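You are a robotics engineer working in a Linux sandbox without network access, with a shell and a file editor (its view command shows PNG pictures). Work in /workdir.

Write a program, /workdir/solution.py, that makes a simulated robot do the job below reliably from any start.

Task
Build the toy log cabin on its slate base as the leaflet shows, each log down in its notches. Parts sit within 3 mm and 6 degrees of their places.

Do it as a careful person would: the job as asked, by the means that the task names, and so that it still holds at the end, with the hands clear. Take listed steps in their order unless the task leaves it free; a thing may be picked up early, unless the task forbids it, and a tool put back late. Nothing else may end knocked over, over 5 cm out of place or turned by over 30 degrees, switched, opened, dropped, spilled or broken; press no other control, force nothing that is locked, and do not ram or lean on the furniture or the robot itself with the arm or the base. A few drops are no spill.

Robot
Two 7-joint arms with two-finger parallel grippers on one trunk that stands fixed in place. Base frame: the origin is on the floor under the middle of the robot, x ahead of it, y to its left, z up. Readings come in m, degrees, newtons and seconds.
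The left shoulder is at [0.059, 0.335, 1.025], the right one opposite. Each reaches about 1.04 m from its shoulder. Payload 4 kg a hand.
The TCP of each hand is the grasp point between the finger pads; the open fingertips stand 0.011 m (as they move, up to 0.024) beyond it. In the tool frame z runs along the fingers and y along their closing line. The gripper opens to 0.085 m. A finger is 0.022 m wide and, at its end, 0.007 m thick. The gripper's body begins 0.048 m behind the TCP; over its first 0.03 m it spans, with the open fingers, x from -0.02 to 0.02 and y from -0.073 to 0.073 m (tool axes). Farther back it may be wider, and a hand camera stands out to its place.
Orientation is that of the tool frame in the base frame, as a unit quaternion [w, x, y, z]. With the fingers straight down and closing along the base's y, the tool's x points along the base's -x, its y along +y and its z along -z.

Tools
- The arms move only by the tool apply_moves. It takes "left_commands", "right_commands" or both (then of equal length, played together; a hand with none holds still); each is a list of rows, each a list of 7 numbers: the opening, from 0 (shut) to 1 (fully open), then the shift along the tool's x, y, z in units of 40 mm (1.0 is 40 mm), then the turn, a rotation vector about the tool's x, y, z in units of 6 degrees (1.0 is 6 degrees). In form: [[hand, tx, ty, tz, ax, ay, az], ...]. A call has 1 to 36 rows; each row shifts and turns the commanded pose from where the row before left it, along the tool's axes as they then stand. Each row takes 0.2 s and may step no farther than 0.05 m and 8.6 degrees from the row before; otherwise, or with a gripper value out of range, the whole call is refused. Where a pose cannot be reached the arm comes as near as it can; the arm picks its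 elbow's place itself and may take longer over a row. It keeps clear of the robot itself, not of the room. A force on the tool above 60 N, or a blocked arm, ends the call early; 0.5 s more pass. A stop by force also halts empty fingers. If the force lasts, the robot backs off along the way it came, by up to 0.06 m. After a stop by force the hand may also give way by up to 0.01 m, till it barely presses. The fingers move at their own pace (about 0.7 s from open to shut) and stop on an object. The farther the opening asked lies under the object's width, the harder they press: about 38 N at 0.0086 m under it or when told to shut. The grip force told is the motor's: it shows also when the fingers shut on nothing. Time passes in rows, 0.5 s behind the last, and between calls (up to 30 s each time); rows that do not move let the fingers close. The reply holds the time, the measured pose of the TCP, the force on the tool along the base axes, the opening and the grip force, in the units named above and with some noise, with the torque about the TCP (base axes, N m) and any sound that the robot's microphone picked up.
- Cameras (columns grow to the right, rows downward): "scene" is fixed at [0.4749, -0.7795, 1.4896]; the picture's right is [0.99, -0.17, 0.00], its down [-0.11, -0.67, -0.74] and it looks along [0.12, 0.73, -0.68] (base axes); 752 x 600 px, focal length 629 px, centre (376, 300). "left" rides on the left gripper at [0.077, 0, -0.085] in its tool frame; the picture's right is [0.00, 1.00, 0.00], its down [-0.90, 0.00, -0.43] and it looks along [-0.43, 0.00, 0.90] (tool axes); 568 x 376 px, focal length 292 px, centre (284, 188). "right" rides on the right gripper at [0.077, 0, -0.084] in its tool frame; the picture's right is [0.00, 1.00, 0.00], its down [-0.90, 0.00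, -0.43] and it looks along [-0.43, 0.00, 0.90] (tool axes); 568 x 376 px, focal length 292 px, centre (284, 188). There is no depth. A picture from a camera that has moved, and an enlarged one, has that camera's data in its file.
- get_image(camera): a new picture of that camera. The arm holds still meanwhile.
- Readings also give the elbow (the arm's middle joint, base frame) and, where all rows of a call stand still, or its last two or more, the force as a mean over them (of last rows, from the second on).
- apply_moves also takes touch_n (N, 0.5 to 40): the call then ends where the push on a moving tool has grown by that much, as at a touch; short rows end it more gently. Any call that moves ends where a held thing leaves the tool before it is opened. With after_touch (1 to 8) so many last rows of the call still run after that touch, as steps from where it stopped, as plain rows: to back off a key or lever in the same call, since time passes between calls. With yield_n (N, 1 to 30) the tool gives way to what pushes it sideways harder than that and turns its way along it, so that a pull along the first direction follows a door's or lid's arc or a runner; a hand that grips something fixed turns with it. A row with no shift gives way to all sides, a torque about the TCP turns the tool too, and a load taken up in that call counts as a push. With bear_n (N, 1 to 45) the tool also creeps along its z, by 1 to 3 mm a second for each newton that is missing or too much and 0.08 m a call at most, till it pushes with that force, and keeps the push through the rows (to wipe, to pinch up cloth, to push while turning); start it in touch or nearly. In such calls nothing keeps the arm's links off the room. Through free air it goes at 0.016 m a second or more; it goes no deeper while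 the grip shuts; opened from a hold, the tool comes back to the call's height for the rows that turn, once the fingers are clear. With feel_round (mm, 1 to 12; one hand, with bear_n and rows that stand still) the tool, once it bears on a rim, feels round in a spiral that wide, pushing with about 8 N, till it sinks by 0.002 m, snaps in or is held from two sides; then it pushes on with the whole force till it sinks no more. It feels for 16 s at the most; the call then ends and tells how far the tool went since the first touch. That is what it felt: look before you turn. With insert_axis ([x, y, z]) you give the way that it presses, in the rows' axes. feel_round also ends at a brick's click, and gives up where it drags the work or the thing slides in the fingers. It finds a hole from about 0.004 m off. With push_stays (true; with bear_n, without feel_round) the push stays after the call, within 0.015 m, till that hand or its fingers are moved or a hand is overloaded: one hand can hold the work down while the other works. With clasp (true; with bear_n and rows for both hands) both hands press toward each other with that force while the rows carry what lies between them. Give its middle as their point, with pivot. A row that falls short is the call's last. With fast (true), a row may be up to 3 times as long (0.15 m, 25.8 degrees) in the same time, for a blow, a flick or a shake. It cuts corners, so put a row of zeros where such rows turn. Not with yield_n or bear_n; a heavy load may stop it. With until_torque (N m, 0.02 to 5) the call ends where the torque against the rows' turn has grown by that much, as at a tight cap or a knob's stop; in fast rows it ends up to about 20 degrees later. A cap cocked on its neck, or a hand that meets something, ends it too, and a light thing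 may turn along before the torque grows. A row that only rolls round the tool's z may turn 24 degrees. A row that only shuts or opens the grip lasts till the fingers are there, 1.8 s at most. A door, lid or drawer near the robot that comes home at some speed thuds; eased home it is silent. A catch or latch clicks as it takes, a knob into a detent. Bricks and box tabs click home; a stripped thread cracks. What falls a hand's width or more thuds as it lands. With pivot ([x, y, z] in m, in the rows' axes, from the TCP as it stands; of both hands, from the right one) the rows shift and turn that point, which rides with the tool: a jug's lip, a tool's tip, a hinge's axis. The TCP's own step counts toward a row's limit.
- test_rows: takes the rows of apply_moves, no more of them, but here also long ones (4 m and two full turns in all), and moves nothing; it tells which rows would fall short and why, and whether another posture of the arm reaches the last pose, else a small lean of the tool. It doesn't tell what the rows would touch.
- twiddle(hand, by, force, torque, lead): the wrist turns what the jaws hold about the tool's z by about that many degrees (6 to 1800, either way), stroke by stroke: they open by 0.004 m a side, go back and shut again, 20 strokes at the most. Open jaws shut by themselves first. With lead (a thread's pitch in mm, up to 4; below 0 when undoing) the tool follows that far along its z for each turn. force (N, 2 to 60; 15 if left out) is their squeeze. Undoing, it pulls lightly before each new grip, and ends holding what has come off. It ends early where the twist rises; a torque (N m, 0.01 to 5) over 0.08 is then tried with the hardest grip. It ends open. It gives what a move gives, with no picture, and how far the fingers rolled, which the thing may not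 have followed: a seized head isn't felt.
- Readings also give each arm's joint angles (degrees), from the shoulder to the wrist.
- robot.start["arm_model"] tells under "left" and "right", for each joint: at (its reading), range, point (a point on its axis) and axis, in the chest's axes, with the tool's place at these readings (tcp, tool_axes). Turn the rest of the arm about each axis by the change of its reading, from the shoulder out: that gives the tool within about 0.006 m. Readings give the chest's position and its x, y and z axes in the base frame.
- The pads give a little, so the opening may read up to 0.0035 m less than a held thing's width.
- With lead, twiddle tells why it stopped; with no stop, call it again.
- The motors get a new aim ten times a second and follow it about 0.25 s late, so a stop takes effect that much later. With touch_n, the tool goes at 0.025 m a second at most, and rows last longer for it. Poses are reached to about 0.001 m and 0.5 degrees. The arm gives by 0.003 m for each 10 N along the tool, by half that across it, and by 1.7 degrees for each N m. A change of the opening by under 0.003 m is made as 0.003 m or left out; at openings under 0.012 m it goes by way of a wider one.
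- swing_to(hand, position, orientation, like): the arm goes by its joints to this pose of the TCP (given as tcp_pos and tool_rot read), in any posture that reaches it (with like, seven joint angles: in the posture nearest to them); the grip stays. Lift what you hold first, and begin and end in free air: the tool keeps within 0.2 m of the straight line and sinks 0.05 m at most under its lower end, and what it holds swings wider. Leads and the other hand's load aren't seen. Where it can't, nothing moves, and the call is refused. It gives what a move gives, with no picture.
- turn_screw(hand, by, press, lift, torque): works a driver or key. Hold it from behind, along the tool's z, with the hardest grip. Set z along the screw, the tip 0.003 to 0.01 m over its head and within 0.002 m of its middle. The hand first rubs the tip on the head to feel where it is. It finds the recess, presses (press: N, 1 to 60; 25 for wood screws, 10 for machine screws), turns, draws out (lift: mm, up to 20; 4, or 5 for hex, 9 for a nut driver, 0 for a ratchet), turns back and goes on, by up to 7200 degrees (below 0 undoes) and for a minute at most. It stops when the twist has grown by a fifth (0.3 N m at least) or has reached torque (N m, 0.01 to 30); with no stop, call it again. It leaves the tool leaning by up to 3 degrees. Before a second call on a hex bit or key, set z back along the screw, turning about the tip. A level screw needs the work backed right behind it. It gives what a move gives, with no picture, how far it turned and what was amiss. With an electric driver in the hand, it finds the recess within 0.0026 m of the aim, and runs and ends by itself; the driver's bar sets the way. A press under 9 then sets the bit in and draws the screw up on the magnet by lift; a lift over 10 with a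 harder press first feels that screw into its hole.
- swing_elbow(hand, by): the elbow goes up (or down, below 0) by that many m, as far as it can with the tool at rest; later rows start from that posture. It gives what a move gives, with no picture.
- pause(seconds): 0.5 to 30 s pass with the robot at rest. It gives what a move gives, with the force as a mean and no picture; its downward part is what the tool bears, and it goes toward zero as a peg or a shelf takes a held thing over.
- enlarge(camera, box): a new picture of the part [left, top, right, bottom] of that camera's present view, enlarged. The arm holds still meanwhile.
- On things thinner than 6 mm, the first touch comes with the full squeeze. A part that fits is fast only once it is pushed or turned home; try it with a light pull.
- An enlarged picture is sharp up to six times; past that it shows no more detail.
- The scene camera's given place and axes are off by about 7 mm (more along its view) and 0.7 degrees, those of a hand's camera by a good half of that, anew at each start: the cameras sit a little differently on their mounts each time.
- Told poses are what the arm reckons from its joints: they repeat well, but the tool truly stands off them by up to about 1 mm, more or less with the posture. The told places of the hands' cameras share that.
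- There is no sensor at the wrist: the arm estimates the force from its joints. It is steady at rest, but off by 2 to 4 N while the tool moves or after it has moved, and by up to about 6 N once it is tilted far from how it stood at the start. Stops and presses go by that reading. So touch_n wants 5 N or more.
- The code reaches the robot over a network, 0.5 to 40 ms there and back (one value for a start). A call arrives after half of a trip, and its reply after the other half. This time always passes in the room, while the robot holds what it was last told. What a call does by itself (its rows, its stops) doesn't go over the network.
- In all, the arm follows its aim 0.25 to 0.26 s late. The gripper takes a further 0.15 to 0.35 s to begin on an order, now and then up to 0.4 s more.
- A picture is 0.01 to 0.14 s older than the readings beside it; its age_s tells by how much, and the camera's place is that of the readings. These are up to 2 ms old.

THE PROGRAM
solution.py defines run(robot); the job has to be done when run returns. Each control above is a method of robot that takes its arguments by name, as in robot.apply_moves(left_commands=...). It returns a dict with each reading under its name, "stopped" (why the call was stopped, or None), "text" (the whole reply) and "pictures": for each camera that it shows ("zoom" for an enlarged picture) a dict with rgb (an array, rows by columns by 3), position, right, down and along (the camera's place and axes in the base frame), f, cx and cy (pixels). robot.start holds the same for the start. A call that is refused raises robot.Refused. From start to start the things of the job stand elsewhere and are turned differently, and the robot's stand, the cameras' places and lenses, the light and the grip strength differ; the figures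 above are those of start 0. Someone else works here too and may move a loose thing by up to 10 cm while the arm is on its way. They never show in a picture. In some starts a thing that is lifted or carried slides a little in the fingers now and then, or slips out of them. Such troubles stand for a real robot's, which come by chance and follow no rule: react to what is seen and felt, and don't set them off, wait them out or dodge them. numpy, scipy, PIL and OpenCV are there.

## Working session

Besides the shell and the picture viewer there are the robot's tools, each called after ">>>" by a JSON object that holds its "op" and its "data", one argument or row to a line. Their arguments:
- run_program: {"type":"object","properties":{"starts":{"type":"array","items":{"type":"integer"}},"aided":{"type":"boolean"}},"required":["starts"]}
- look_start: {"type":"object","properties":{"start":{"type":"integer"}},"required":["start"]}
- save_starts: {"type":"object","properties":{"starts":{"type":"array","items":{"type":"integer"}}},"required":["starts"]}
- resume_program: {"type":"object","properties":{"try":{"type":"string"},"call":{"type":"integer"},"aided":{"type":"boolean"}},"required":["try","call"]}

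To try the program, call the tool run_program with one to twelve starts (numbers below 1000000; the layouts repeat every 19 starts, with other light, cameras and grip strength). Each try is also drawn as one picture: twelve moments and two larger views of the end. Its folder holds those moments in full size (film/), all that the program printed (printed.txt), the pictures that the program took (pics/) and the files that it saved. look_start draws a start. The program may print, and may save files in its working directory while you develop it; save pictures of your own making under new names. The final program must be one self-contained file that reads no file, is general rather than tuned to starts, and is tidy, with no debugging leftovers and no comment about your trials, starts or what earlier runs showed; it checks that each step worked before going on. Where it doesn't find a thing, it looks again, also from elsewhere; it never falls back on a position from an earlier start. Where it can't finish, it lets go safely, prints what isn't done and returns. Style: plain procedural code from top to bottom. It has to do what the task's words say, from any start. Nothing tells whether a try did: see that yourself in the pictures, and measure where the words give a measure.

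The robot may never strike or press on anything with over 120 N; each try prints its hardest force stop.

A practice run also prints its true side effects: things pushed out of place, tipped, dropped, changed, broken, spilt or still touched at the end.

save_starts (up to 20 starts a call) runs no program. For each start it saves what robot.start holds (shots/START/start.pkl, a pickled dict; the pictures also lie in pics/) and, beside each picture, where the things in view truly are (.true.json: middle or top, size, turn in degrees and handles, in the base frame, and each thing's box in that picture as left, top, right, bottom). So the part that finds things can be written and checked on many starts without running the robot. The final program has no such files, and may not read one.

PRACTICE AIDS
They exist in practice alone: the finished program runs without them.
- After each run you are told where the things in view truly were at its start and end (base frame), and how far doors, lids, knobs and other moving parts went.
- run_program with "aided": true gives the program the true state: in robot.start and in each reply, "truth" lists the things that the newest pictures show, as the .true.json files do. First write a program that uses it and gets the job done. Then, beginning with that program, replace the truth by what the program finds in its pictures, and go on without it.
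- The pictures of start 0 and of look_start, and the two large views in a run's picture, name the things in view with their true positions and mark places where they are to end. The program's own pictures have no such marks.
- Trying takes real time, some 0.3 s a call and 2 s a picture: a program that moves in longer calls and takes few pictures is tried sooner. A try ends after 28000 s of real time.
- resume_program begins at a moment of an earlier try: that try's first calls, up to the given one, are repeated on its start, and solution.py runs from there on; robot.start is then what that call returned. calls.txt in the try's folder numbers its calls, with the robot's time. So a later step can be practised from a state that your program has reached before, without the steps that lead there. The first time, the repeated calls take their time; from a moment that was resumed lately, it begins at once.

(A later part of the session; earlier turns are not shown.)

```bash
cd /workdir; cat src/a_geom.py src/f_plan.py
```

```text
"""Builds the toy log cabin on its slate base, course by course as the leaflet shows.

Parts are found by colour and then measured by fitting their solid models to the edges in the hand
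cameras' pictures. Every part is measured again in the hand just above its place, set down by touch and
checked by eye. Lengths are in metres and angles in degrees unless a name says otherwise.
"""
import functools
import itertools

import cv2
import numpy as np
from scipy.ndimage import binary_opening, gaussian_filter, label
from scipy.spatial import ConvexHull
from scipy.spatial.transform import Rotation

MM = 0.001


# ---------------------------------------------------------------- poses

def pose(x=0.0, y=0.0, z=0.0, yaw=0.0, pitch=0.0, roll=0.0):
    T = np.eye(4)
    T[:3, :3] = Rotation.from_euler('ZYX', [yaw, pitch, roll], degrees=True).as_matrix()
    T[:3, 3] = x, y, z
    return T


def nudge(step):
    """The pose for a shift and a rotation vector (radians)."""
    T = np.eye(4)
    T[:3, :3] = Rotation.from_rotvec(step[3:]).as_matrix()
    T[:3, 3] = step[:3]
    return T


def offset(A, B):
    """B as seen from A: a shift and a rotation vector (radians)."""
    D = inv(A) @ B
    return np.r_[D[:3, 3], Rotation.from_matrix(D[:3, :3]).as_rotvec()]


def inv(T):
    out = np.eye(4)
    out[:3, :3] = T[:3, :3].T
    out[:3, 3] = -T[:3, :3].T @ T[:3, 3]
    return out


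def moved(T, points):
    return points @ T[:3, :3].T + T[:3, 3]


def shifted(T, by):
    out = T.copy()
    out[:3, 3] += by
    return out


def heading(T):
    return np.degrees(np.arctan2(T[1, 0], T[0, 0]))


def close(A, B, distance, angle):
    change = offset(A, B)
    return np.linalg.norm(change[:3]) < distance and np.degrees(np.linalg.norm(change[3:])) < angle


def spread(x, y, z, about_x, about_y, about_z):
    """How far a pose may be off, from millimetres and degrees."""
    return np.r_[np.array([x, y, z]) * MM, np.radians([about_x, about_y, about_z])]


# ---------------------------------------------------------------- solid models (given in millimetres)

def solid(points, paint):
    points = np.array(points, float) * MM
    planes = []
    for plane in ConvexHull(points).equations:
        if not any(plane[:3] @ other[:3] > 1 - 1e-8 for other in planes):
            planes.append(plane)
    return {'points': points, 'planes': np.array(planes), 'paint': paint}


def block(xs, ys, zs, paint):
    return solid(list(itertools.product(xs, ys, zs)), paint)


def shape(solids, spacing=3.5 * MM):
    """A thing made of convex solids, with points along its edges."""
    rows = []
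    for piece in solids:
        points, planes = piece['points'], piece['planes']
        on = np.abs(points @ planes[:, :3].T + planes[:, 3]) < 1e-7
        for i, j in itertools.combinations(range(len(planes)), 2):
            ends = points[on[:, i] & on[:, j]]
            if len(ends) < 2 or piece['paint'] == 'blind':
                continue
            a = ends[np.argmax(np.linalg.norm(ends - ends[0], axis=1))]
            b = ends[np.argmax(np.linalg.norm(ends - a, axis=1))]
            length = np.linalg.norm(b - a)
            count = max(1, int(length / spacing))
            for t in (np.arange(count) + 0.5) / count:
                rows.append(np.r_[a + t * (b - a), (b - a) / length, planes[i, :3], planes[j, :3]])
    return {'solids': solids, 'edges': np.array(rows).reshape(-1, 12),
            'points': np.vstack([piece['points'] for piece in solids])}


def distances(points, solids):
    """How far each point lies outside these solids; below zero inside."""
    return np.min([(points @ piece['planes'][:, :3].T + piece['planes'][:, 3]).max(1) for piece in solids], axis=0)


LOG_RADIUS, LOG_HEIGHT, NOTCH = 13.6, 24.0, 28.0
WALL_X, WALL_Y = 65.0, 45.0
SLATE, RIDGE, SLOPE = 16.0, 57.0, 28.0


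def log_solids(length, notches, x=0.0, across=False, lowest=-LOG_HEIGHT / 2):
    def section(top):
        limit = np.arcsin(top / LOG_RADIUS)
        angles = np.linspace(-limit, limit, 8 if top > LOG_HEIGHT / 3 else 4)
        return [(side * LOG_RADIUS * np.cos(a), max(lowest, LOG_RADIUS * np.sin(a))) for a in angles for side in (-1, 1)]

    cuts = [-length / 2] + [n + side * NOTCH / 2 for n in notches for side in (-1, 1)] + [length / 2]
    solids = []
    for k in range(len(cuts) - 1):
        outline = section(LOG_HEIGHT / 4 if k % 2 else LOG_HEIGHT / 2)
        solids.append(solid([(x + w, c, z) if across else (c, w, z) for c in cuts[k:k + 2] for w, z in outline], 'log'))
    return solids


def base_solids():
    """The origin is on top of the slate under the cabin's middle; x points to the chimney, y to the back."""
    solids = [block((-114.5, 144.5), (-94.5, 94.5), (-SLATE, 0), 'slate'), block((126, 131), (-26, 26), (0, 7), 'stone')]
    for side in (-1, 1):
        solids.append(block((80, 131), (side * 26, side * 31), (0, 7), 'stone'))
        solids += log_solids(154, (-WALL_Y, WALL_Y), side * WALL_X, True, 0.0)
    return solids


def gable_solids():
    def plank(outline):
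        return solid([(x, y, z) for x, z in outline for y in (-13.2, 13.2)], 'gable')

    c, s = np.cos(np.radians(SLOPE)), np.sin(np.radians(SLOPE))
    solids = [plank([(0, RIDGE)] + list(itertools.product((-77, 77), (6, RIDGE - 77 * s / c)))),
              plank(itertools.product((-31, 31), (0, 6))), block((-8, 8), (-13.4, 13.4), (20, 38), 'black')]
    for side in (-1, 1):
        solids.append(plank(itertools.product((side * 59, side * 77), (0, 6))))
        solids.append(plank([(side * (a * c + h * s), RIDGE - a * s + h * c) for a in (80, 87.5) for h in (0, 6)]))
    return solids


def roof_solids():
    ribs = [block((-33.4, 33.4), (y - 6, y + 6), (4, 15.5), 'roof') for y in (-70, 0, 70)]
    return [block((-39.5, 39.5), (-88, 88), (0, 4), 'roof')] + ribs


def chimney_solids():
    return [block((-22.3, 22.3), (-25, 25), (0, 50), 'stone'), block((-3.2, 22.3), (-15, 15), (50, 142), 'stone'),
            block((2, 17), (-9, 9), (142, 142.2), 'black')]


def leaflet_solids():
    """The sheet leans back on its stand. The origin is the middle of its lower edge."""
    return [solid([(x, y, z) for x, z in ((-3, 0), (150, 265), (190, 0)) for y in (-215, 215)], 'blind')]


SHAPES = {'base': shape(base_solids()), 'gable': shape(gable_solids()), 'roof': shape(roof_solids()),
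          'chimney': shape(chimney_solids()), 'leaflet': shape(leaflet_solids()), 'stub log': shape(log_solids(64, (0,))),
          'long log': shape(log_solids(194, (-WALL_X, WALL_X))), 'short log': shape(log_solids(154, (-WALL_Y, WALL_Y)))}


def likenesses(kind):
    """The turns that leave a part looking the same."""
    yaws, rolls = (0,) if kind == 'chimney' else (0, 180), (0, 180) if 'log' in kind else (0,)
    return [pose(yaw=yaw, roll=roll) for yaw in yaws for roll in rolls]


FULL_OPENING = 0.085


def fingertip(opening):
    """How far the fingertips stand beyond the TCP: they swing forward as they close."""
    return np.sqrt(0.057 ** 2 - (opening / 2 - 0.0057) ** 2) - 0.0327


def finger_shape(opening):
    """The pads with their plates; the knuckles behind them only hide things."""
    tip, half = fingertip(opening) / MM, opening / 2 / MM
    outline = [(side * x, tip + z) for side in (-1, 1) for x, z in ((10.9, -37.3), (10.9, -4), (9.7, -1.2), (6.9, 0))]
    solids = []
    for side in (-1, 1):
        for depths, paint in (((0.15, 1.65), 'pad'), ((1.65, 6.9), 'plate')):
            solids.append(solid([(x, side * (half + y), z) for x, z in outline for y in depths], paint))
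        solids.append(block((-6, 6), (side * (half + 7), side * (half + 13)), (tip - 40, tip - 11), 'blind'))
        knuckle = ((half + 1, tip - 39), (half + 32, tip - 42), (5, -75), (50, -85))
        solids.append(solid([(x, side * y, z) for x in (-19, 19) for y, z in knuckle], 'blind'))
    return shape(solids, 2 * MM)


@functools.cache
def hand_points(opening):
    """Points all over the fingers, the gripper's body, its camera and the wrist, in the tool's frame."""
    tip, half = fingertip(opening) / MM, opening / 2 / MM
    boxes = [((-22, 22), (-48, 48), (-95, -70)), ((-42, 42), (-42, 42), (-250, -90)), ((62, 98), (-15, 15), (-114, -76)),
             ((40, 85), (-45, 45), (-190, -125)), ((-60, -38), (-14, 14), (-135, -86))]
    boxes += [((-20, 20), (side * half, side * (half + 31)), (-75, tip - 40)) for side in (-1, 1)]
    fingers = finger_shape(opening)
    points = [fingers['points'], fingers['edges'][::2, :3]]
    for box in boxes:
        grid = np.stack(np.meshgrid(*[np.linspace(a, b, int(abs(b - a) / 16) + 2) for a, b in box]), -1).reshape(-1, 3)
        points.append(grid[((grid == grid.min(0)) | (grid == grid.max(0))).any(1)] * MM)
    return np.vstack(points)


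# ---------------------------------------------------------------- the leaflet's steps, and how to hold each part

def make_slot(kind, name, x, y, z, yaw=0.0):
    return {'kind': kind, 'name': f'{name} {kind}', 'T': pose(x * MM, y * MM, z * MM, yaw), 'part': None}


def leaflet_steps():
    """The places of all parts in the base's frame, in the leaflet's order."""
    slots, walls = [], (('left', -WALL_X), ('right', WALL_X))
    for course, z in (('lower', LOG_HEIGHT / 2), ('upper', LOG_HEIGHT * 1.5)):
        slots.append(make_slot('long log', f'{course} back', 0, WALL_Y, z))
        slots += [make_slot('stub log', f'{course} {side}', x, -WALL_Y, z) for side, x in walls]
        slots += [make_slot('short log', f'{course} {side}', x, 0, z + LOG_HEIGHT / 2, 90) for side, x in walls]
    eaves = LOG_HEIGHT * 2.5
    slots += [make_slot('long log', name, 0, y, eaves) for name, y in (('top back', WALL_Y), ('top front', -WALL_Y))]
    slots += [make_slot('gable', side, x, 0, eaves, 90) for side, x in walls]
    slots.append(make_slot('chimney', 'stone', 102.6, 0, 0))
    for side, yaw in (('back', 90), ('front', -90)):
        slots.append(make_slot('roof', side, 0, 0, eaves + RIDGE, yaw))
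        slots[-1]['T'] = slots[-1]['T'] @ pose(pitch=SLOPE) @ pose(x=40.5 * MM)
    return slots


CROSSINGS = {'long log': [(-WALL_X, 0), (WALL_X, 0)], 'short log': [(-WALL_Y, 0), (WALL_Y, 0)], 'stub log': [(0, 0)],
             'gable': [(-WALL_Y, 0), (WALL_Y, 0)], 'roof': [(30, -WALL_X), (30, WALL_X)], 'chimney': [(0, 0)]}


def bed(job, slot):
    """Where to set a part down, in the base's frame: the parts under it have some play, and it follows them part of the way."""
    points = moved(slot['T'], np.array([(x, y, 0) for x, y in CROSSINGS[slot['kind']]]) * MM)
    shifts = np.zeros(points.shape)
    for part, (k, point) in itertools.product(job['cabin'][1:], enumerate(points)):
        local = moved(inv(part['place']), point)
        if (np.abs(local) < part['shape']['points'].max(0))[:2].all():
            shifts[k, :2] = (moved(part['chain'][1]['T'], local) - point)[:2]
    span, middle = points[-1] - points[0], points.mean(0)
    yaw = np.degrees(np.cross(span, shifts[-1] - shifts[0])[2] / max(span @ span, 1e-9))
    share = [0, 1, 0] if slot['kind'] == 'roof' else 0.5
    return pose(*(middle + shifts.mean(0) * share), yaw * np.max(share)) @ pose(*-middle) @ slot['T']


@functools.cache
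def grips(kind):
    """Ways to hold a part, the best first: the tool's pose in the part's frame, the width between the pads and a cost.

    The tool may lean along the pads' faces, and on a round log also across them."""
    def grip(point, yaw, size, lean, deep, roll=0, cost=0.0):
        T = pose(*np.array(point) * MM, yaw) @ pose(roll=roll) @ pose(pitch=-lean) @ DOWN
        return {'T': T @ pose(z=deep * MM - fingertip(size * MM)), 'width': size * MM,
                'cost': cost + ((lean - 15) / 20) ** 2 + (roll / 18) ** 2}

    leans, steep, ways = range(-20, 41, 10), range(-90, 91, 10), []
    if 'log' in kind:
        spots = {'stub log': (-23, 23), 'short log': (0, -20, 20), 'long log': (0, -20, 20, -40, 40)}[kind]
        rolls = (0, -8, 8, -14, 14, -20, 20, -26, 26, -34, 34, -42, 42, -50, 50, -58, 58)
        for x, yaw, lean, deep, roll in itertools.product(spots, (0, 180), leans, (7, 5, 3), rolls):
            ways.append(grip((x, 0, 0), yaw, 27, lean, deep, roll, (7 - deep) / 4 + abs(x) / 4))
        for yaw, lean, roll in itertools.product((0, 180), leans, (-90, 90)):
            ways.append(grip((spots[0], 0, 0), yaw, LOG_HEIGHT, lean, 6, roll))
    if kind == 'stub log':
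        ways += [grip((0, 0, 0), yaw, 64, lean, deep, cost=(6 - deep) / 4) for yaw in (90, 270) for lean in steep for deep in (6, 3)]
    if kind == 'gable':
        for x, up, yaw, lean in itertools.product((0, -20, 20, -40, 40, -55, 55, -68, 68), (0, 10), (0, 180), steep):
            ways.append(grip((x, 0, 30 - abs(x) / 3 + up), yaw, 26.4, lean, 4, cost=abs(x) / 4 + up / 3))
        for yaw, lean, roll in itertools.product((0, 180), range(-40, 41, 10), (-90, 90)):
            ways.append(grip((0, 0, RIDGE / 2), yaw, RIDGE, lean, 0, roll, abs(lean) / 4))
    if kind == 'chimney':
        for z, yaw, lean in itertools.product((122, 75), (0, 90, 180, 270), steep):
            ways.append(grip((9.5, 0, z), yaw, 25.5 if yaw % 180 else 30, lean, 6, cost=(122 - z) / 8))
    if kind == 'roof':
        for yaw, lean, x in itertools.product((0, 180), range(-10, 61, 5), (-14, 0, 14)):
            corners = moved(pose(pitch=-lean) @ DOWN, finger_shape(0.012)['solids'][0]['points'] - [0, 0, fingertip(0.012)])
            ways.append(grip((x, 0, 6.5 - corners[:, 2].min() / MM), yaw, 12, lean, 0, cost=abs(x) / 14))
    return sorted(ways, key=lambda way: way['cost'])


def lead_in(kind):
    """A part's poses on the way to its place: where it waits to be measured, two in free air and the rest by touch.

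    The chimney fits its kerb closely, so it goes in corner first, is drawn against the kerb and is then set upright.
    A roof panel is let go just over the gables and short of their lips, so as not to push them, and slides home."""
    def at(x, y, z):
        return pose(x * MM, y * MM, z * MM)

    if kind == 'chimney':
        tilt = at(22.3, -25, 0) @ pose(pitch=3, roll=6) @ at(-22.3, 25, 0)
        return [at(18, 0, 24), at(-1.3, 2.5, 16) @ tilt, at(-1.3, 2.5, 10) @ tilt, at(-1.3, 2.5, 2.8) @ tilt,
                at(-0.4, -2.4, 2.8) @ tilt, at(-0.4, -2.4, 2.8), at(-0.4, -1.5, -2)]
    if kind == 'roof':
        return [at(-8, 0, 26), at(-1.8, 0, 15), at(-1.8, 0, 9), at(-1.8, 0, 0.8)]
    return [at(0, 0, 28), at(0, 0, 15), at(0, 0, 10), at(0, 0, -2)]


BACK_OFF = pose(z=-55 * MM)


def room(job, T, size, play, others):
    """How much room the hand has on its way to this pose and while it shuts."""
    wide, shut = hand_points(size + 2 * play), hand_points(size)
    cloud = np.vstack([moved(T, shut)] + [moved(T @ pose(z=-back * MM), wide) for back in (0, 12, 30, 55)])
    above = 2 * (cloud[:, 2].min() - job['floor'])
    return min(gap(cloud, others, 6 * MM), above) if above > 0 else above


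def effort(hand, T):
    """How awkward it is for this arm to work at this pose of the tool and just over it."""
    total = strain(hand, T)
    return total + 0.3 * strain(hand, shifted(T, [0, 0, 45 * MM])) if total < np.inf else total


def way_length(hand, A, B):
    """A cost for how far a part is carried and turned."""
    return 3 * np.linalg.norm(B[:3, 3] - A[:3, 3]) + abs(bearing(hand, B)[5] - bearing(hand, A)[5]) / 120


def choose(job, parts, slot=None):
    """The best part, hand and grip for this place, or for just picking one up if there is no place. None if none will do."""
    best = {'cost': np.inf}
    for kind in {part['kind'] for part in parts}:
        flips = [turn for turn in likenesses(kind) if turn[0, 0] > 0]
        turns = [turn for turn in likenesses(kind) if turn[2, 2] > 0] if slot else [None]
        for way, part, hand, flip, turn in itertools.product(grips(kind), parts, job['hands'], flips, turns):
            if way['cost'] >= best['cost']:
                break
            pick = where_is(part) @ flip @ way['T']
            place = where_is(job['cabin'][0]) @ slot['T'] @ turn @ way['T'] if slot else pick
            cost = way['cost'] + effort(hand, pick)
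            cost += effort(hand, place) + way_length(hand, pick, place) if cost < best['cost'] else 0
            if cost >= best['cost']:
                continue
            others = without(standing(job), part)
            there = room(job, place, way['width'], 3 * MM, others)
            for play in (6 * MM, 4 * MM, 2.5 * MM) if there > 1 * MM else ():
                here = room(job, pick, way['width'], play, others)
                total = cost + sum(max(0, 1 - space / (5 * MM)) ** 2 * 4 for space in (here, there, play))
                if here > 1 * MM and total < best['cost']:
                    best = {'cost': total, 'part': part, 'hand': hand, 'grip': way['T'], 'width': way['width'], 'play': play,
                            'flip': flip, 'turn': turn, 'slot': slot}
                    best['note'] = (np.round([here * 1e3, there * 1e3, play * 1e3], 1), bearing(hand, pick).round(2), bearing(hand, place).round(2))  # note
    return best if 'part' in best else None


def perches(job, part):
    """A gable that lies on its side is held with a finger under its foot. Let go tilted across the top logs, it rights itself."""
    walls = all(slot['part'] for slot in job['slots'] if 'log' in slot['kind'])
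    tilt = pose(0, 12 * MM, 3 * LOG_HEIGHT * MM, roll=30) @ pose(0, 13.2 * MM, -6 * MM)
    lying = part['kind'] == 'gable' and abs(where_is(part)[2, 1]) > 0.7
    return [{'kind': 'perch', 'T': pose(yaw=yaw) @ tilt} for yaw in (-90, 90) if walls and lying]


def next_move(job, slot):
    """Parts that lie astray come first, from the top down. What can't go straight into this place is to be laid aside."""
    strays = [part for part in job['loose'] if astray(job, part)]
    for part in sorted(strays, key=lambda part: -where_is(part)[2, 3]):
        due = part['kind'] == slot['kind'] and not in_the_way(job, slot, without(job['loose'], part))
        for aim in [slot] * due + perches(job, part) + [None]:
            plan = choose(job, [part], aim)
            if plan:
                return plan
    if in_the_way(job, slot, job['loose']):
        return None
    parts = [part for part in job['loose'] if part['kind'] == slot['kind']]
    return choose(job, parts, slot) or choose(job, parts)
```

```bash
cd /workdir; cat src/g_build.py; ls runs/031_start1 | head -40
```

```text
# ---------------------------------------------------------------- picking up and setting down

def back_off(job, hand):
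    """Draws the hand straight back, slowly till the fingers are clear."""
    start = hand['aim']
    reach_for(job, hand, between(hand, start, start @ pose(z=-16 * MM), 4 * MM) + [start @ BACK_OFF], 13 * MM)


def pick(job, plan):
    """Looks at the part from close by, takes it and tells whether it is in the hand."""
    hand, part = plan['hand'], plan['part']
    take_turn(job, hand)
    hand['opening'], hand['size'] = min(plan['width'] + 2 * plan['play'], FULL_OPENING), plan['width']
    expected, others = where_is(part), without(standing(job), part)
    if not travel(job, hand, expected @ plan['flip'] @ plan['grip'] @ BACK_OFF):
        return False
    view = take_view(job, hand)
    register(job, view)
    share = slide_to_fit([view], others, part, (8, 4, 2), loose_leeway(job, part, 4))
    note('pre', '%.2f' % share, 'tool', fmt(offset(view['told'], view['chain'][0]['T'])), 'part', fmt(offset(expected, where_is(part))), view=view, job=job)
    if proves_rolled([view], others, part):
        return False
    if share < telling_share(part['kind']) - 0.05:
        job['loose'] = without(job['loose'], part)
        return False
    goal = arm_error(view) @ where_is(part) @ plan['flip'] @ plan['grip']
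    reach_for(job, hand, [goal @ pose(z=-40 * MM)], within=1.2 * MM)
    if feel_for(job, hand, goal, 7) < 2 * MM:
        hand['grip'] = link(inv(reading(job, hand)) @ goal @ inv(plan['grip']))
        hand['grip']['T'][1, 3] = inv(plan['grip'])[1, 3]
        set_fingers(job, hand, 0.0)
        note('grip', width(job, hand), job['reply'][hand['name'] + '_contact_force'], fmt(offset(goal, reading(job, hand))))
        if holding(job, hand):
            hand['load'], job['loose'] = part, without(job['loose'], part)
            return True
        set_fingers(job, hand, max(plan['width'], width(job, hand)) + 2 * plan['play'])
    note('blocked', fmt(offset(goal, reading(job, hand))))
    back_off(job, hand)
    return False


def measure_load(job, hand, earlier=None):
    """Measures the held part and the cabin in one picture. Returns the view if both are made out."""
    if not holding(job, hand):
        return None
    view = take_view(job, hand)
    load = view['riders'][1]
    register(job, view, earlier)
    before, slide, results = hand['grip']['T'], link(np.eye(4)), []
    pads = pose(z=fingertip(hand['size']) - 8 * MM)
    grip = link(inv(pads) @ before)
    load['chain'] = [view['chain'][0], link(pads), slide, grip]
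    roll = 3 if 'log' in hand['load']['kind'] and hand['size'] < 0.03 else 0
    for x, z, pitch in sorted(itertools.product((0, -7, 7), (0, 7), (0, -9, 9, -18, 18)), key=np.linalg.norm):
        slide['T'], grip['T'] = pose(x=x * MM, z=z * MM, pitch=pitch), inv(pads) @ before
        free = [(slide, slide['T'], spread(3, 0.7, 3, 0.5, 3, 0.7)), (grip, grip['T'], spread(0, 0, 0, roll, 0, 0))]
        fit([view], standing(job), [load], free, (9, 5, 2))
        results.append((support([view], standing(job), load)[0], pads @ slide['T'] @ grip['T']))
        if results[-1][0] > 0.75:
            break
    share, hand['grip']['T'] = max(results, key=lambda result: result[0])
    load['chain'] = [view['chain'][0], hand['grip']]
    cabin_share = support([view], standing(job), *job['cabin'])[0]
    note('load', len(results), '%.2f %.2f' % (share, cabin_share), 'tool', fmt(offset(view['told'], view['chain'][0]['T'])), 'grip', fmt(offset(before, hand['grip']['T'])), view=view, job=job)
    return view if share > 0.6 and cabin_share > 0.55 else None


def unload(job, hand):
    """Takes the push off a part that has been set down."""
    give = (reading(job, hand) - hand['aim'])[:3, 3]
    follow(job, hand, [shifted(hand['aim'], give * [0.7, 0.7, 1] + [0, 0, 0.3 * MM])], still=1)


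def let_go(job, hand, part):
    """Opens the fingers as wide as there is room for, and draws back."""
    others = without(standing(job), part)
    plays = [play for play in (6 * MM, 4.5 * MM) if room(job, hand['aim'], hand['size'], play, others) > 2 * MM]
    set_fingers(job, hand, hand['size'] + 2 * max(plays, default=3.5 * MM))
    hand['load'] = None
    back_off(job, hand)


def resting_spots(job, hand):
    """Poses of the tool that put the held part on the table: upright if the hand can do that, else turned part of the way.

    A gable or chimney that has to stay on its side is turned so that the next grip can set it up."""
    kind, grip = hand['load']['kind'], hand['grip']['T']
    now = hand['aim'] @ grip
    upright = max(likenesses(kind), key=lambda turn: (now @ turn)[2, 2] + turn[0, 0] / 10)
    roll = np.degrees(np.arctan2(*(now @ upright)[2, 1:3]))
    tilts = [pose(roll=roll * share) for share in np.arange(0, 1.01, 0.1)] if 'log' in kind else [np.eye(4), now @ upright]
    top_toward = {'gable': (0, -hand['side']), 'chimney': (-1, 0)}.get(kind, (0, 0))
    for tilt in tilts:
        rest = resting(kind, tilt) @ upright @ inv(grip)
        if moved(rest, hand_points(hand['size'] + 7 * MM))[:, 2].min() > 0:
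            places = itertools.product(np.arange(0.6, 0.8, 0.03), hand['side'] * np.arange(0.0, 0.5, 0.03), range(0, 360, 30))
            spots = [pose(x, y, job['floor'], yaw) @ rest for x, y, yaw in places]
            costs = np.array([2 * effort(hand, spot) + way_length(hand, spot, hand['aim']) for spot in spots])
            costs -= [2 * (spot @ grip)[:2, 2] @ top_toward for spot in spots]
            yield from [spots[k] for k in np.argsort(costs)[:(costs < 30).sum()]]


def lay_aside(job, hand, wanted=()):
    """Sets the held part down in a wanted pose, else on a free spot of the table, else where it was taken."""
    part, grip = hand['load'], hand['grip']['T']
    cloud = np.vstack([moved(grip, part['shape']['edges'][::3, :3]), hand_points(hand['size'] + 20 * MM)])
    free = (spot for spot in resting_spots(job, hand) if gap(moved(spot, cloud), standing(job), 20 * MM) >= 20 * MM)
    spot = next(itertools.chain([T @ inv(grip) for T in wanted], free), where_is(part) @ inv(grip))
    travel(job, hand, shifted(spot, [0, 0, 25 * MM]))
    if holding(job, hand):
        goal = shifted(hand['aim'], [0, 0, spot[2, 3] - hand['aim'][2, 3] - 8 * MM])
        if feel_for(job, hand, goal, 5) > 10 * MM:
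            feel_for(job, hand, goal, 10)
        unload(job, hand)
        part['chain'] = [link(reading(job, hand) @ grip)]
        job['loose'].append(part)
        note('ASIDE', part['kind'], fmt(offset(np.eye(4), where_is(part))))
        let_go(job, hand, part)


def lies_off(job, hand, goal, turn):
    """Where the held part is now, seen from where it is to be."""
    return (inv(goal) @ reading(job, hand) @ hand['grip']['T'] @ turn)[:3, 3]


def slide_to(job, hand, goal, turn, x=0.0, y=0.0, down=0.0):
    """Shifts the held part sideways to this spot in the goal's frame, and presses it further. Tells how high it stands."""
    at = lies_off(job, hand, goal, turn)
    follow(job, hand, [shifted(hand['aim'], goal[:3, :3] @ [x - at[0], y - at[1], -down])], 0.7 * MM, still=1)
    return lies_off(job, hand, goal, turn)[2]


def work_in(job, hand, goal, turn):
    """Lowers the part by touch. If it lands on a rim, it is slid to and fro under a light push till it drops in."""
    kind = hand['load']['kind']
    path = [goal @ step @ turn @ inv(hand['grip']['T']) for step in lead_in(kind)]
    if not reach_for(job, hand, path[1:3], 10 * MM, 0.6 * MM):
        return False
    note('ready', np.round(lies_off(job, hand, goal, turn) * 1e3, 1), job['reply'][hand['name'] + '_joint angles'])
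    trim = (hand['aim'] - path[2])[:3, 3]
    for step in path[3:]:
        feel_for(job, hand, shifted(step, trim), 5 if step is path[3] or step is path[-1] else 10)
        note('touch', np.round(lies_off(job, hand, goal, turn) * 1e3, 1), job['reply'][hand['name'] + '_contact_force'])
    x, y, high = lies_off(job, hand, goal, turn)
    if kind == 'roof':
        return holding(job, hand) and high < 2.2 * MM
    if 1.2 * MM < high < 9 * MM and (kind != 'chimney' or high < 3.5 * MM):
        high = slide_to(job, hand, goal, turn, x, y, 3 * MM)
    sweep, rim = np.array([0.0, -1.0, -2.0, -0.8, 0.4, 1.3, 2.2]) * MM, high
    for x, y in [] if kind == 'chimney' else [(0, y) for y in sweep] + [(x, 0) for x in sweep]:
        if not max(3.5 * MM, rim - 1 * MM) < high < 9 * MM or not holding(job, hand):
            break
        high = slide_to(job, hand, goal, turn, x, y)
        note('slide', np.round(lies_off(job, hand, goal, turn) * 1e3, 1), job['reply'][hand['name'] + '_contact_force'])
    for _ in range(4):
        if high < 1.2 * MM or high > max(3.5 * MM, rim - 1 * MM) or not holding(job, hand):
            break
        high = slide_to(job, hand, goal, turn, *lies_off(job, hand, goal, turn)[:2], 3 * MM)
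        note('press', np.round(lies_off(job, hand, goal, turn) * 1e3, 1), job['reply'][hand['name'] + '_contact_force'])
    return holding(job, hand) and high < 1.8 * MM


def set_down(job, hand, slot, turn):
    """Lowers the held part into its place. Returns the view that it went by if it went all the way down, else None."""
    base, view = where_is(job['cabin'][0]), None
    waiting = base @ slot['T'] @ lead_in(slot['kind'])[0] @ turn
    if slot['kind'] == 'roof':
        # The panel hides the cabin from the camera, so that is first looked at from farther back.
        outlook = waiting @ inv(hand['grip']['T'])
        outlook = shifted(outlook, -80 * MM * outlook[:3, 0] * [1, 1, 0] + [0, 0, 45 * MM])
        view = measure_load(job, hand) if travel(job, hand, outlook) else None
        if view is None:
            return None
    if not travel(job, hand, waiting @ inv(hand['grip']['T'])):
        return None
    for variation in (pose(), pose(x=-0.8 * MM, yaw=0.5), pose(x=0.8 * MM, yaw=-0.5)):
        view = measure_load(job, hand, view)
        if view is None:
            return None
        hover = waiting @ inv(hand['grip']['T'])
        if room(job, base @ slot['T'] @ turn @ inv(hand['grip']['T']), hand['size'], 3 * MM, standing(job)) < -2 * MM:
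            note('NO ROOM')
            return None
        if work_in(job, hand, arm_error(view) @ base @ bed(job, slot) @ variation, turn):
            return view
        note('AGAIN')
        reach_for(job, hand, [shifted(hand['aim'], [0, 0, 16 * MM]), hover], 10 * MM)
    return None


def centre(job, hand, part, view):
    """Looks at the part in its seat while the fingers still hold it, and shifts it toward its place. Returns the last view."""
    seat, axes, before = part['chain'][1], where_is(job['cabin'][0])[:3, :3], np.inf
    for shifts_left in (3, 2, 1, 0):
        earlier, view = view, take_view(job, hand)
        register(job, view, earlier)
        error = (seat['T'] - part['place'])[:3, 3] * [1, 1, 0]
        size = np.linalg.norm(error)
        note('seated' if shifts_left == 3 else 'centre', '%.2f' % support([view], standing(job), part)[0], fmt(offset(part['place'], seat['T'])), job['reply'][hand['name'] + '_contact_force'], view=view, job=job)
        if not shifts_left or not 0.8 * MM < size < before + 0.2 * MM or support([view], standing(job), part)[0] < 0.6:
            break
        follow(job, hand, [shifted(hand['aim'], -axes @ error * min(1, 1.2 * MM / size))], 0.6 * MM, still=1)
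        seat['T'], before = shifted(seat['T'], -error / 4), size
    return view


def confirm(job, hand, slot, earlier, limit):
    """Looks at the part that was just let go. It stays built in if it lies well in its place and the others do too."""
    part, view = slot['part'], take_view(job, hand)
    register(job, view, earlier)
    share = support([view], standing(job), part)[0]
    note('seat', slot['name'], fmt(offset(slot['T'], part['chain'][1]['T'] @ inv(part['place']) @ slot['T'])), 'worst %.2f' % max(map(misfit, job['cabin'][1:])))
    note('confirm', '%.2f' % share, view=view, job=job)
    if share < 0.65 or misfit(part) > limit:
        note('AMISS', slot['name'])
        take_out(job, slot)
        return False
    return not any(doubtful(job, [view], other, 0.4) for other in job['cabin'])


def carry_out(job, plan, limit):
    """Takes a part to its place, or aside. Tells whether it is built in and all went as planned."""
    hand, slot = plan['hand'], plan['slot']
    if not pick(job, plan):
        return False
    perch = [where_is(job['cabin'][0]) @ slot['T'] @ plan['turn']] if slot and slot['kind'] == 'perch' else []
    view = slot and not perch and set_down(job, hand, slot, plan['turn'])
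    if view:
        part = plan['part']
        if part['kind'] != 'roof':
            unload(job, hand)
        part['chain'], hand['load'] = [link(inv(arm_error(view)) @ reading(job, hand) @ hand['grip']['T'])], None
        build_in(job, slot, part)
        note('held', fmt(offset(part['place'], part['chain'][1]['T'])), job['reply'][hand['name'] + '_contact_force'])
        if part['kind'] != 'roof':
            view = centre(job, hand, part, view)
        let_go(job, hand, part)
        return confirm(job, hand, slot, view, limit)
    if holding(job, hand):
        lay_aside(job, hand, perch)
    note('LOST' if hand['load'] else 'aside', width(job, hand))
    job['fallen'], hand['load'] = bool(hand['load']), None
    return False


# ---------------------------------------------------------------- the whole job

def build(job):
    """Fills the places in order. Whenever a step fails, everything is looked over again."""
    setbacks = 0
    for _ in range(45):
        slot = next((slot for slot in job['slots'] if not slot['part']), None)
        if slot is None:
            check_cabin(job, views_of_cabin(job))
            if all(slot['part'] for slot in job['slots']):
                return
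            continue
        note('STATE', slot['name'], job=job)
        plan = next_move(job, slot)
        note('PLAN', slot['name'], *([plan['hand']['name'], '%.1f' % plan['cost'], *plan['note'], '' if plan['slot'] else 'ASIDE'] if plan else []), job=job)
        if plan and carry_out(job, plan, 0.8 if setbacks < 2 else 0.95):
            setbacks = 0
            continue
        setbacks += 1 if plan else 3
        if setbacks > 7 or job['knocks'] >= MOST_KNOCKS:
            return
        survey(job)
        if job['fallen'] and missing(job):
            print('A part has fallen and cannot be found. It may lie on the cabin, where the hand would sweep it along.')
            return
        job['fallen'] = False


def finish(job):
    hand = job['working']
    if hand['load'] and holding(job, hand):
        lay_aside(job, hand)
    travel(job, hand, parking(hand))


def run(robot):
    job = {'robot': robot, 'reply': robot.start, 'slots': leaflet_steps(), 'cabin': [], 'loose': [], 'leaflet': [],
           'floor': 0.0, 'free out to': 9.0, 'knocks': 0, 'fallen': False}
    job['hands'] = [make_hand(job, name) for name in ('left', 'right')]
    job['working'] = job['hands'][1]
    try:
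        if first_survey(job):
            build(job)
    except robot.Refused as refusal:
        print('The robot refused a move:', refusal)
    finish(job)
    left = [slot['name'] for slot in job['slots'] if not slot['part']]
    print('Not built in: ' + ', '.join(left) if left else 'The cabin is built, and all parts were seen in their places.')
calls.txt
film
film.png
notes.txt
pics
printed.txt
solution.py
state0027.pkl
state0041.pkl
state0055.pkl
state0071.pkl
state0090.pkl
state0106.pkl
state0124.pkl
state0140.pkl
state0155.pkl
state0172.pkl
state0187.pkl
state0203.pkl
state0217.pkl
state0234.pkl
state0267.pkl
state0309.pkl
state0345.pkl
state0387.pkl
state0401.pkl
state0422.pkl
state0438.pkl
state0478.pkl
state0504.pkl
state0530.pkl
v001.jpg
v001.pkl
v002.jpg
v002.pkl
v003.jpg
v003.pkl
v004.jpg
v004.pkl
v005.jpg
```

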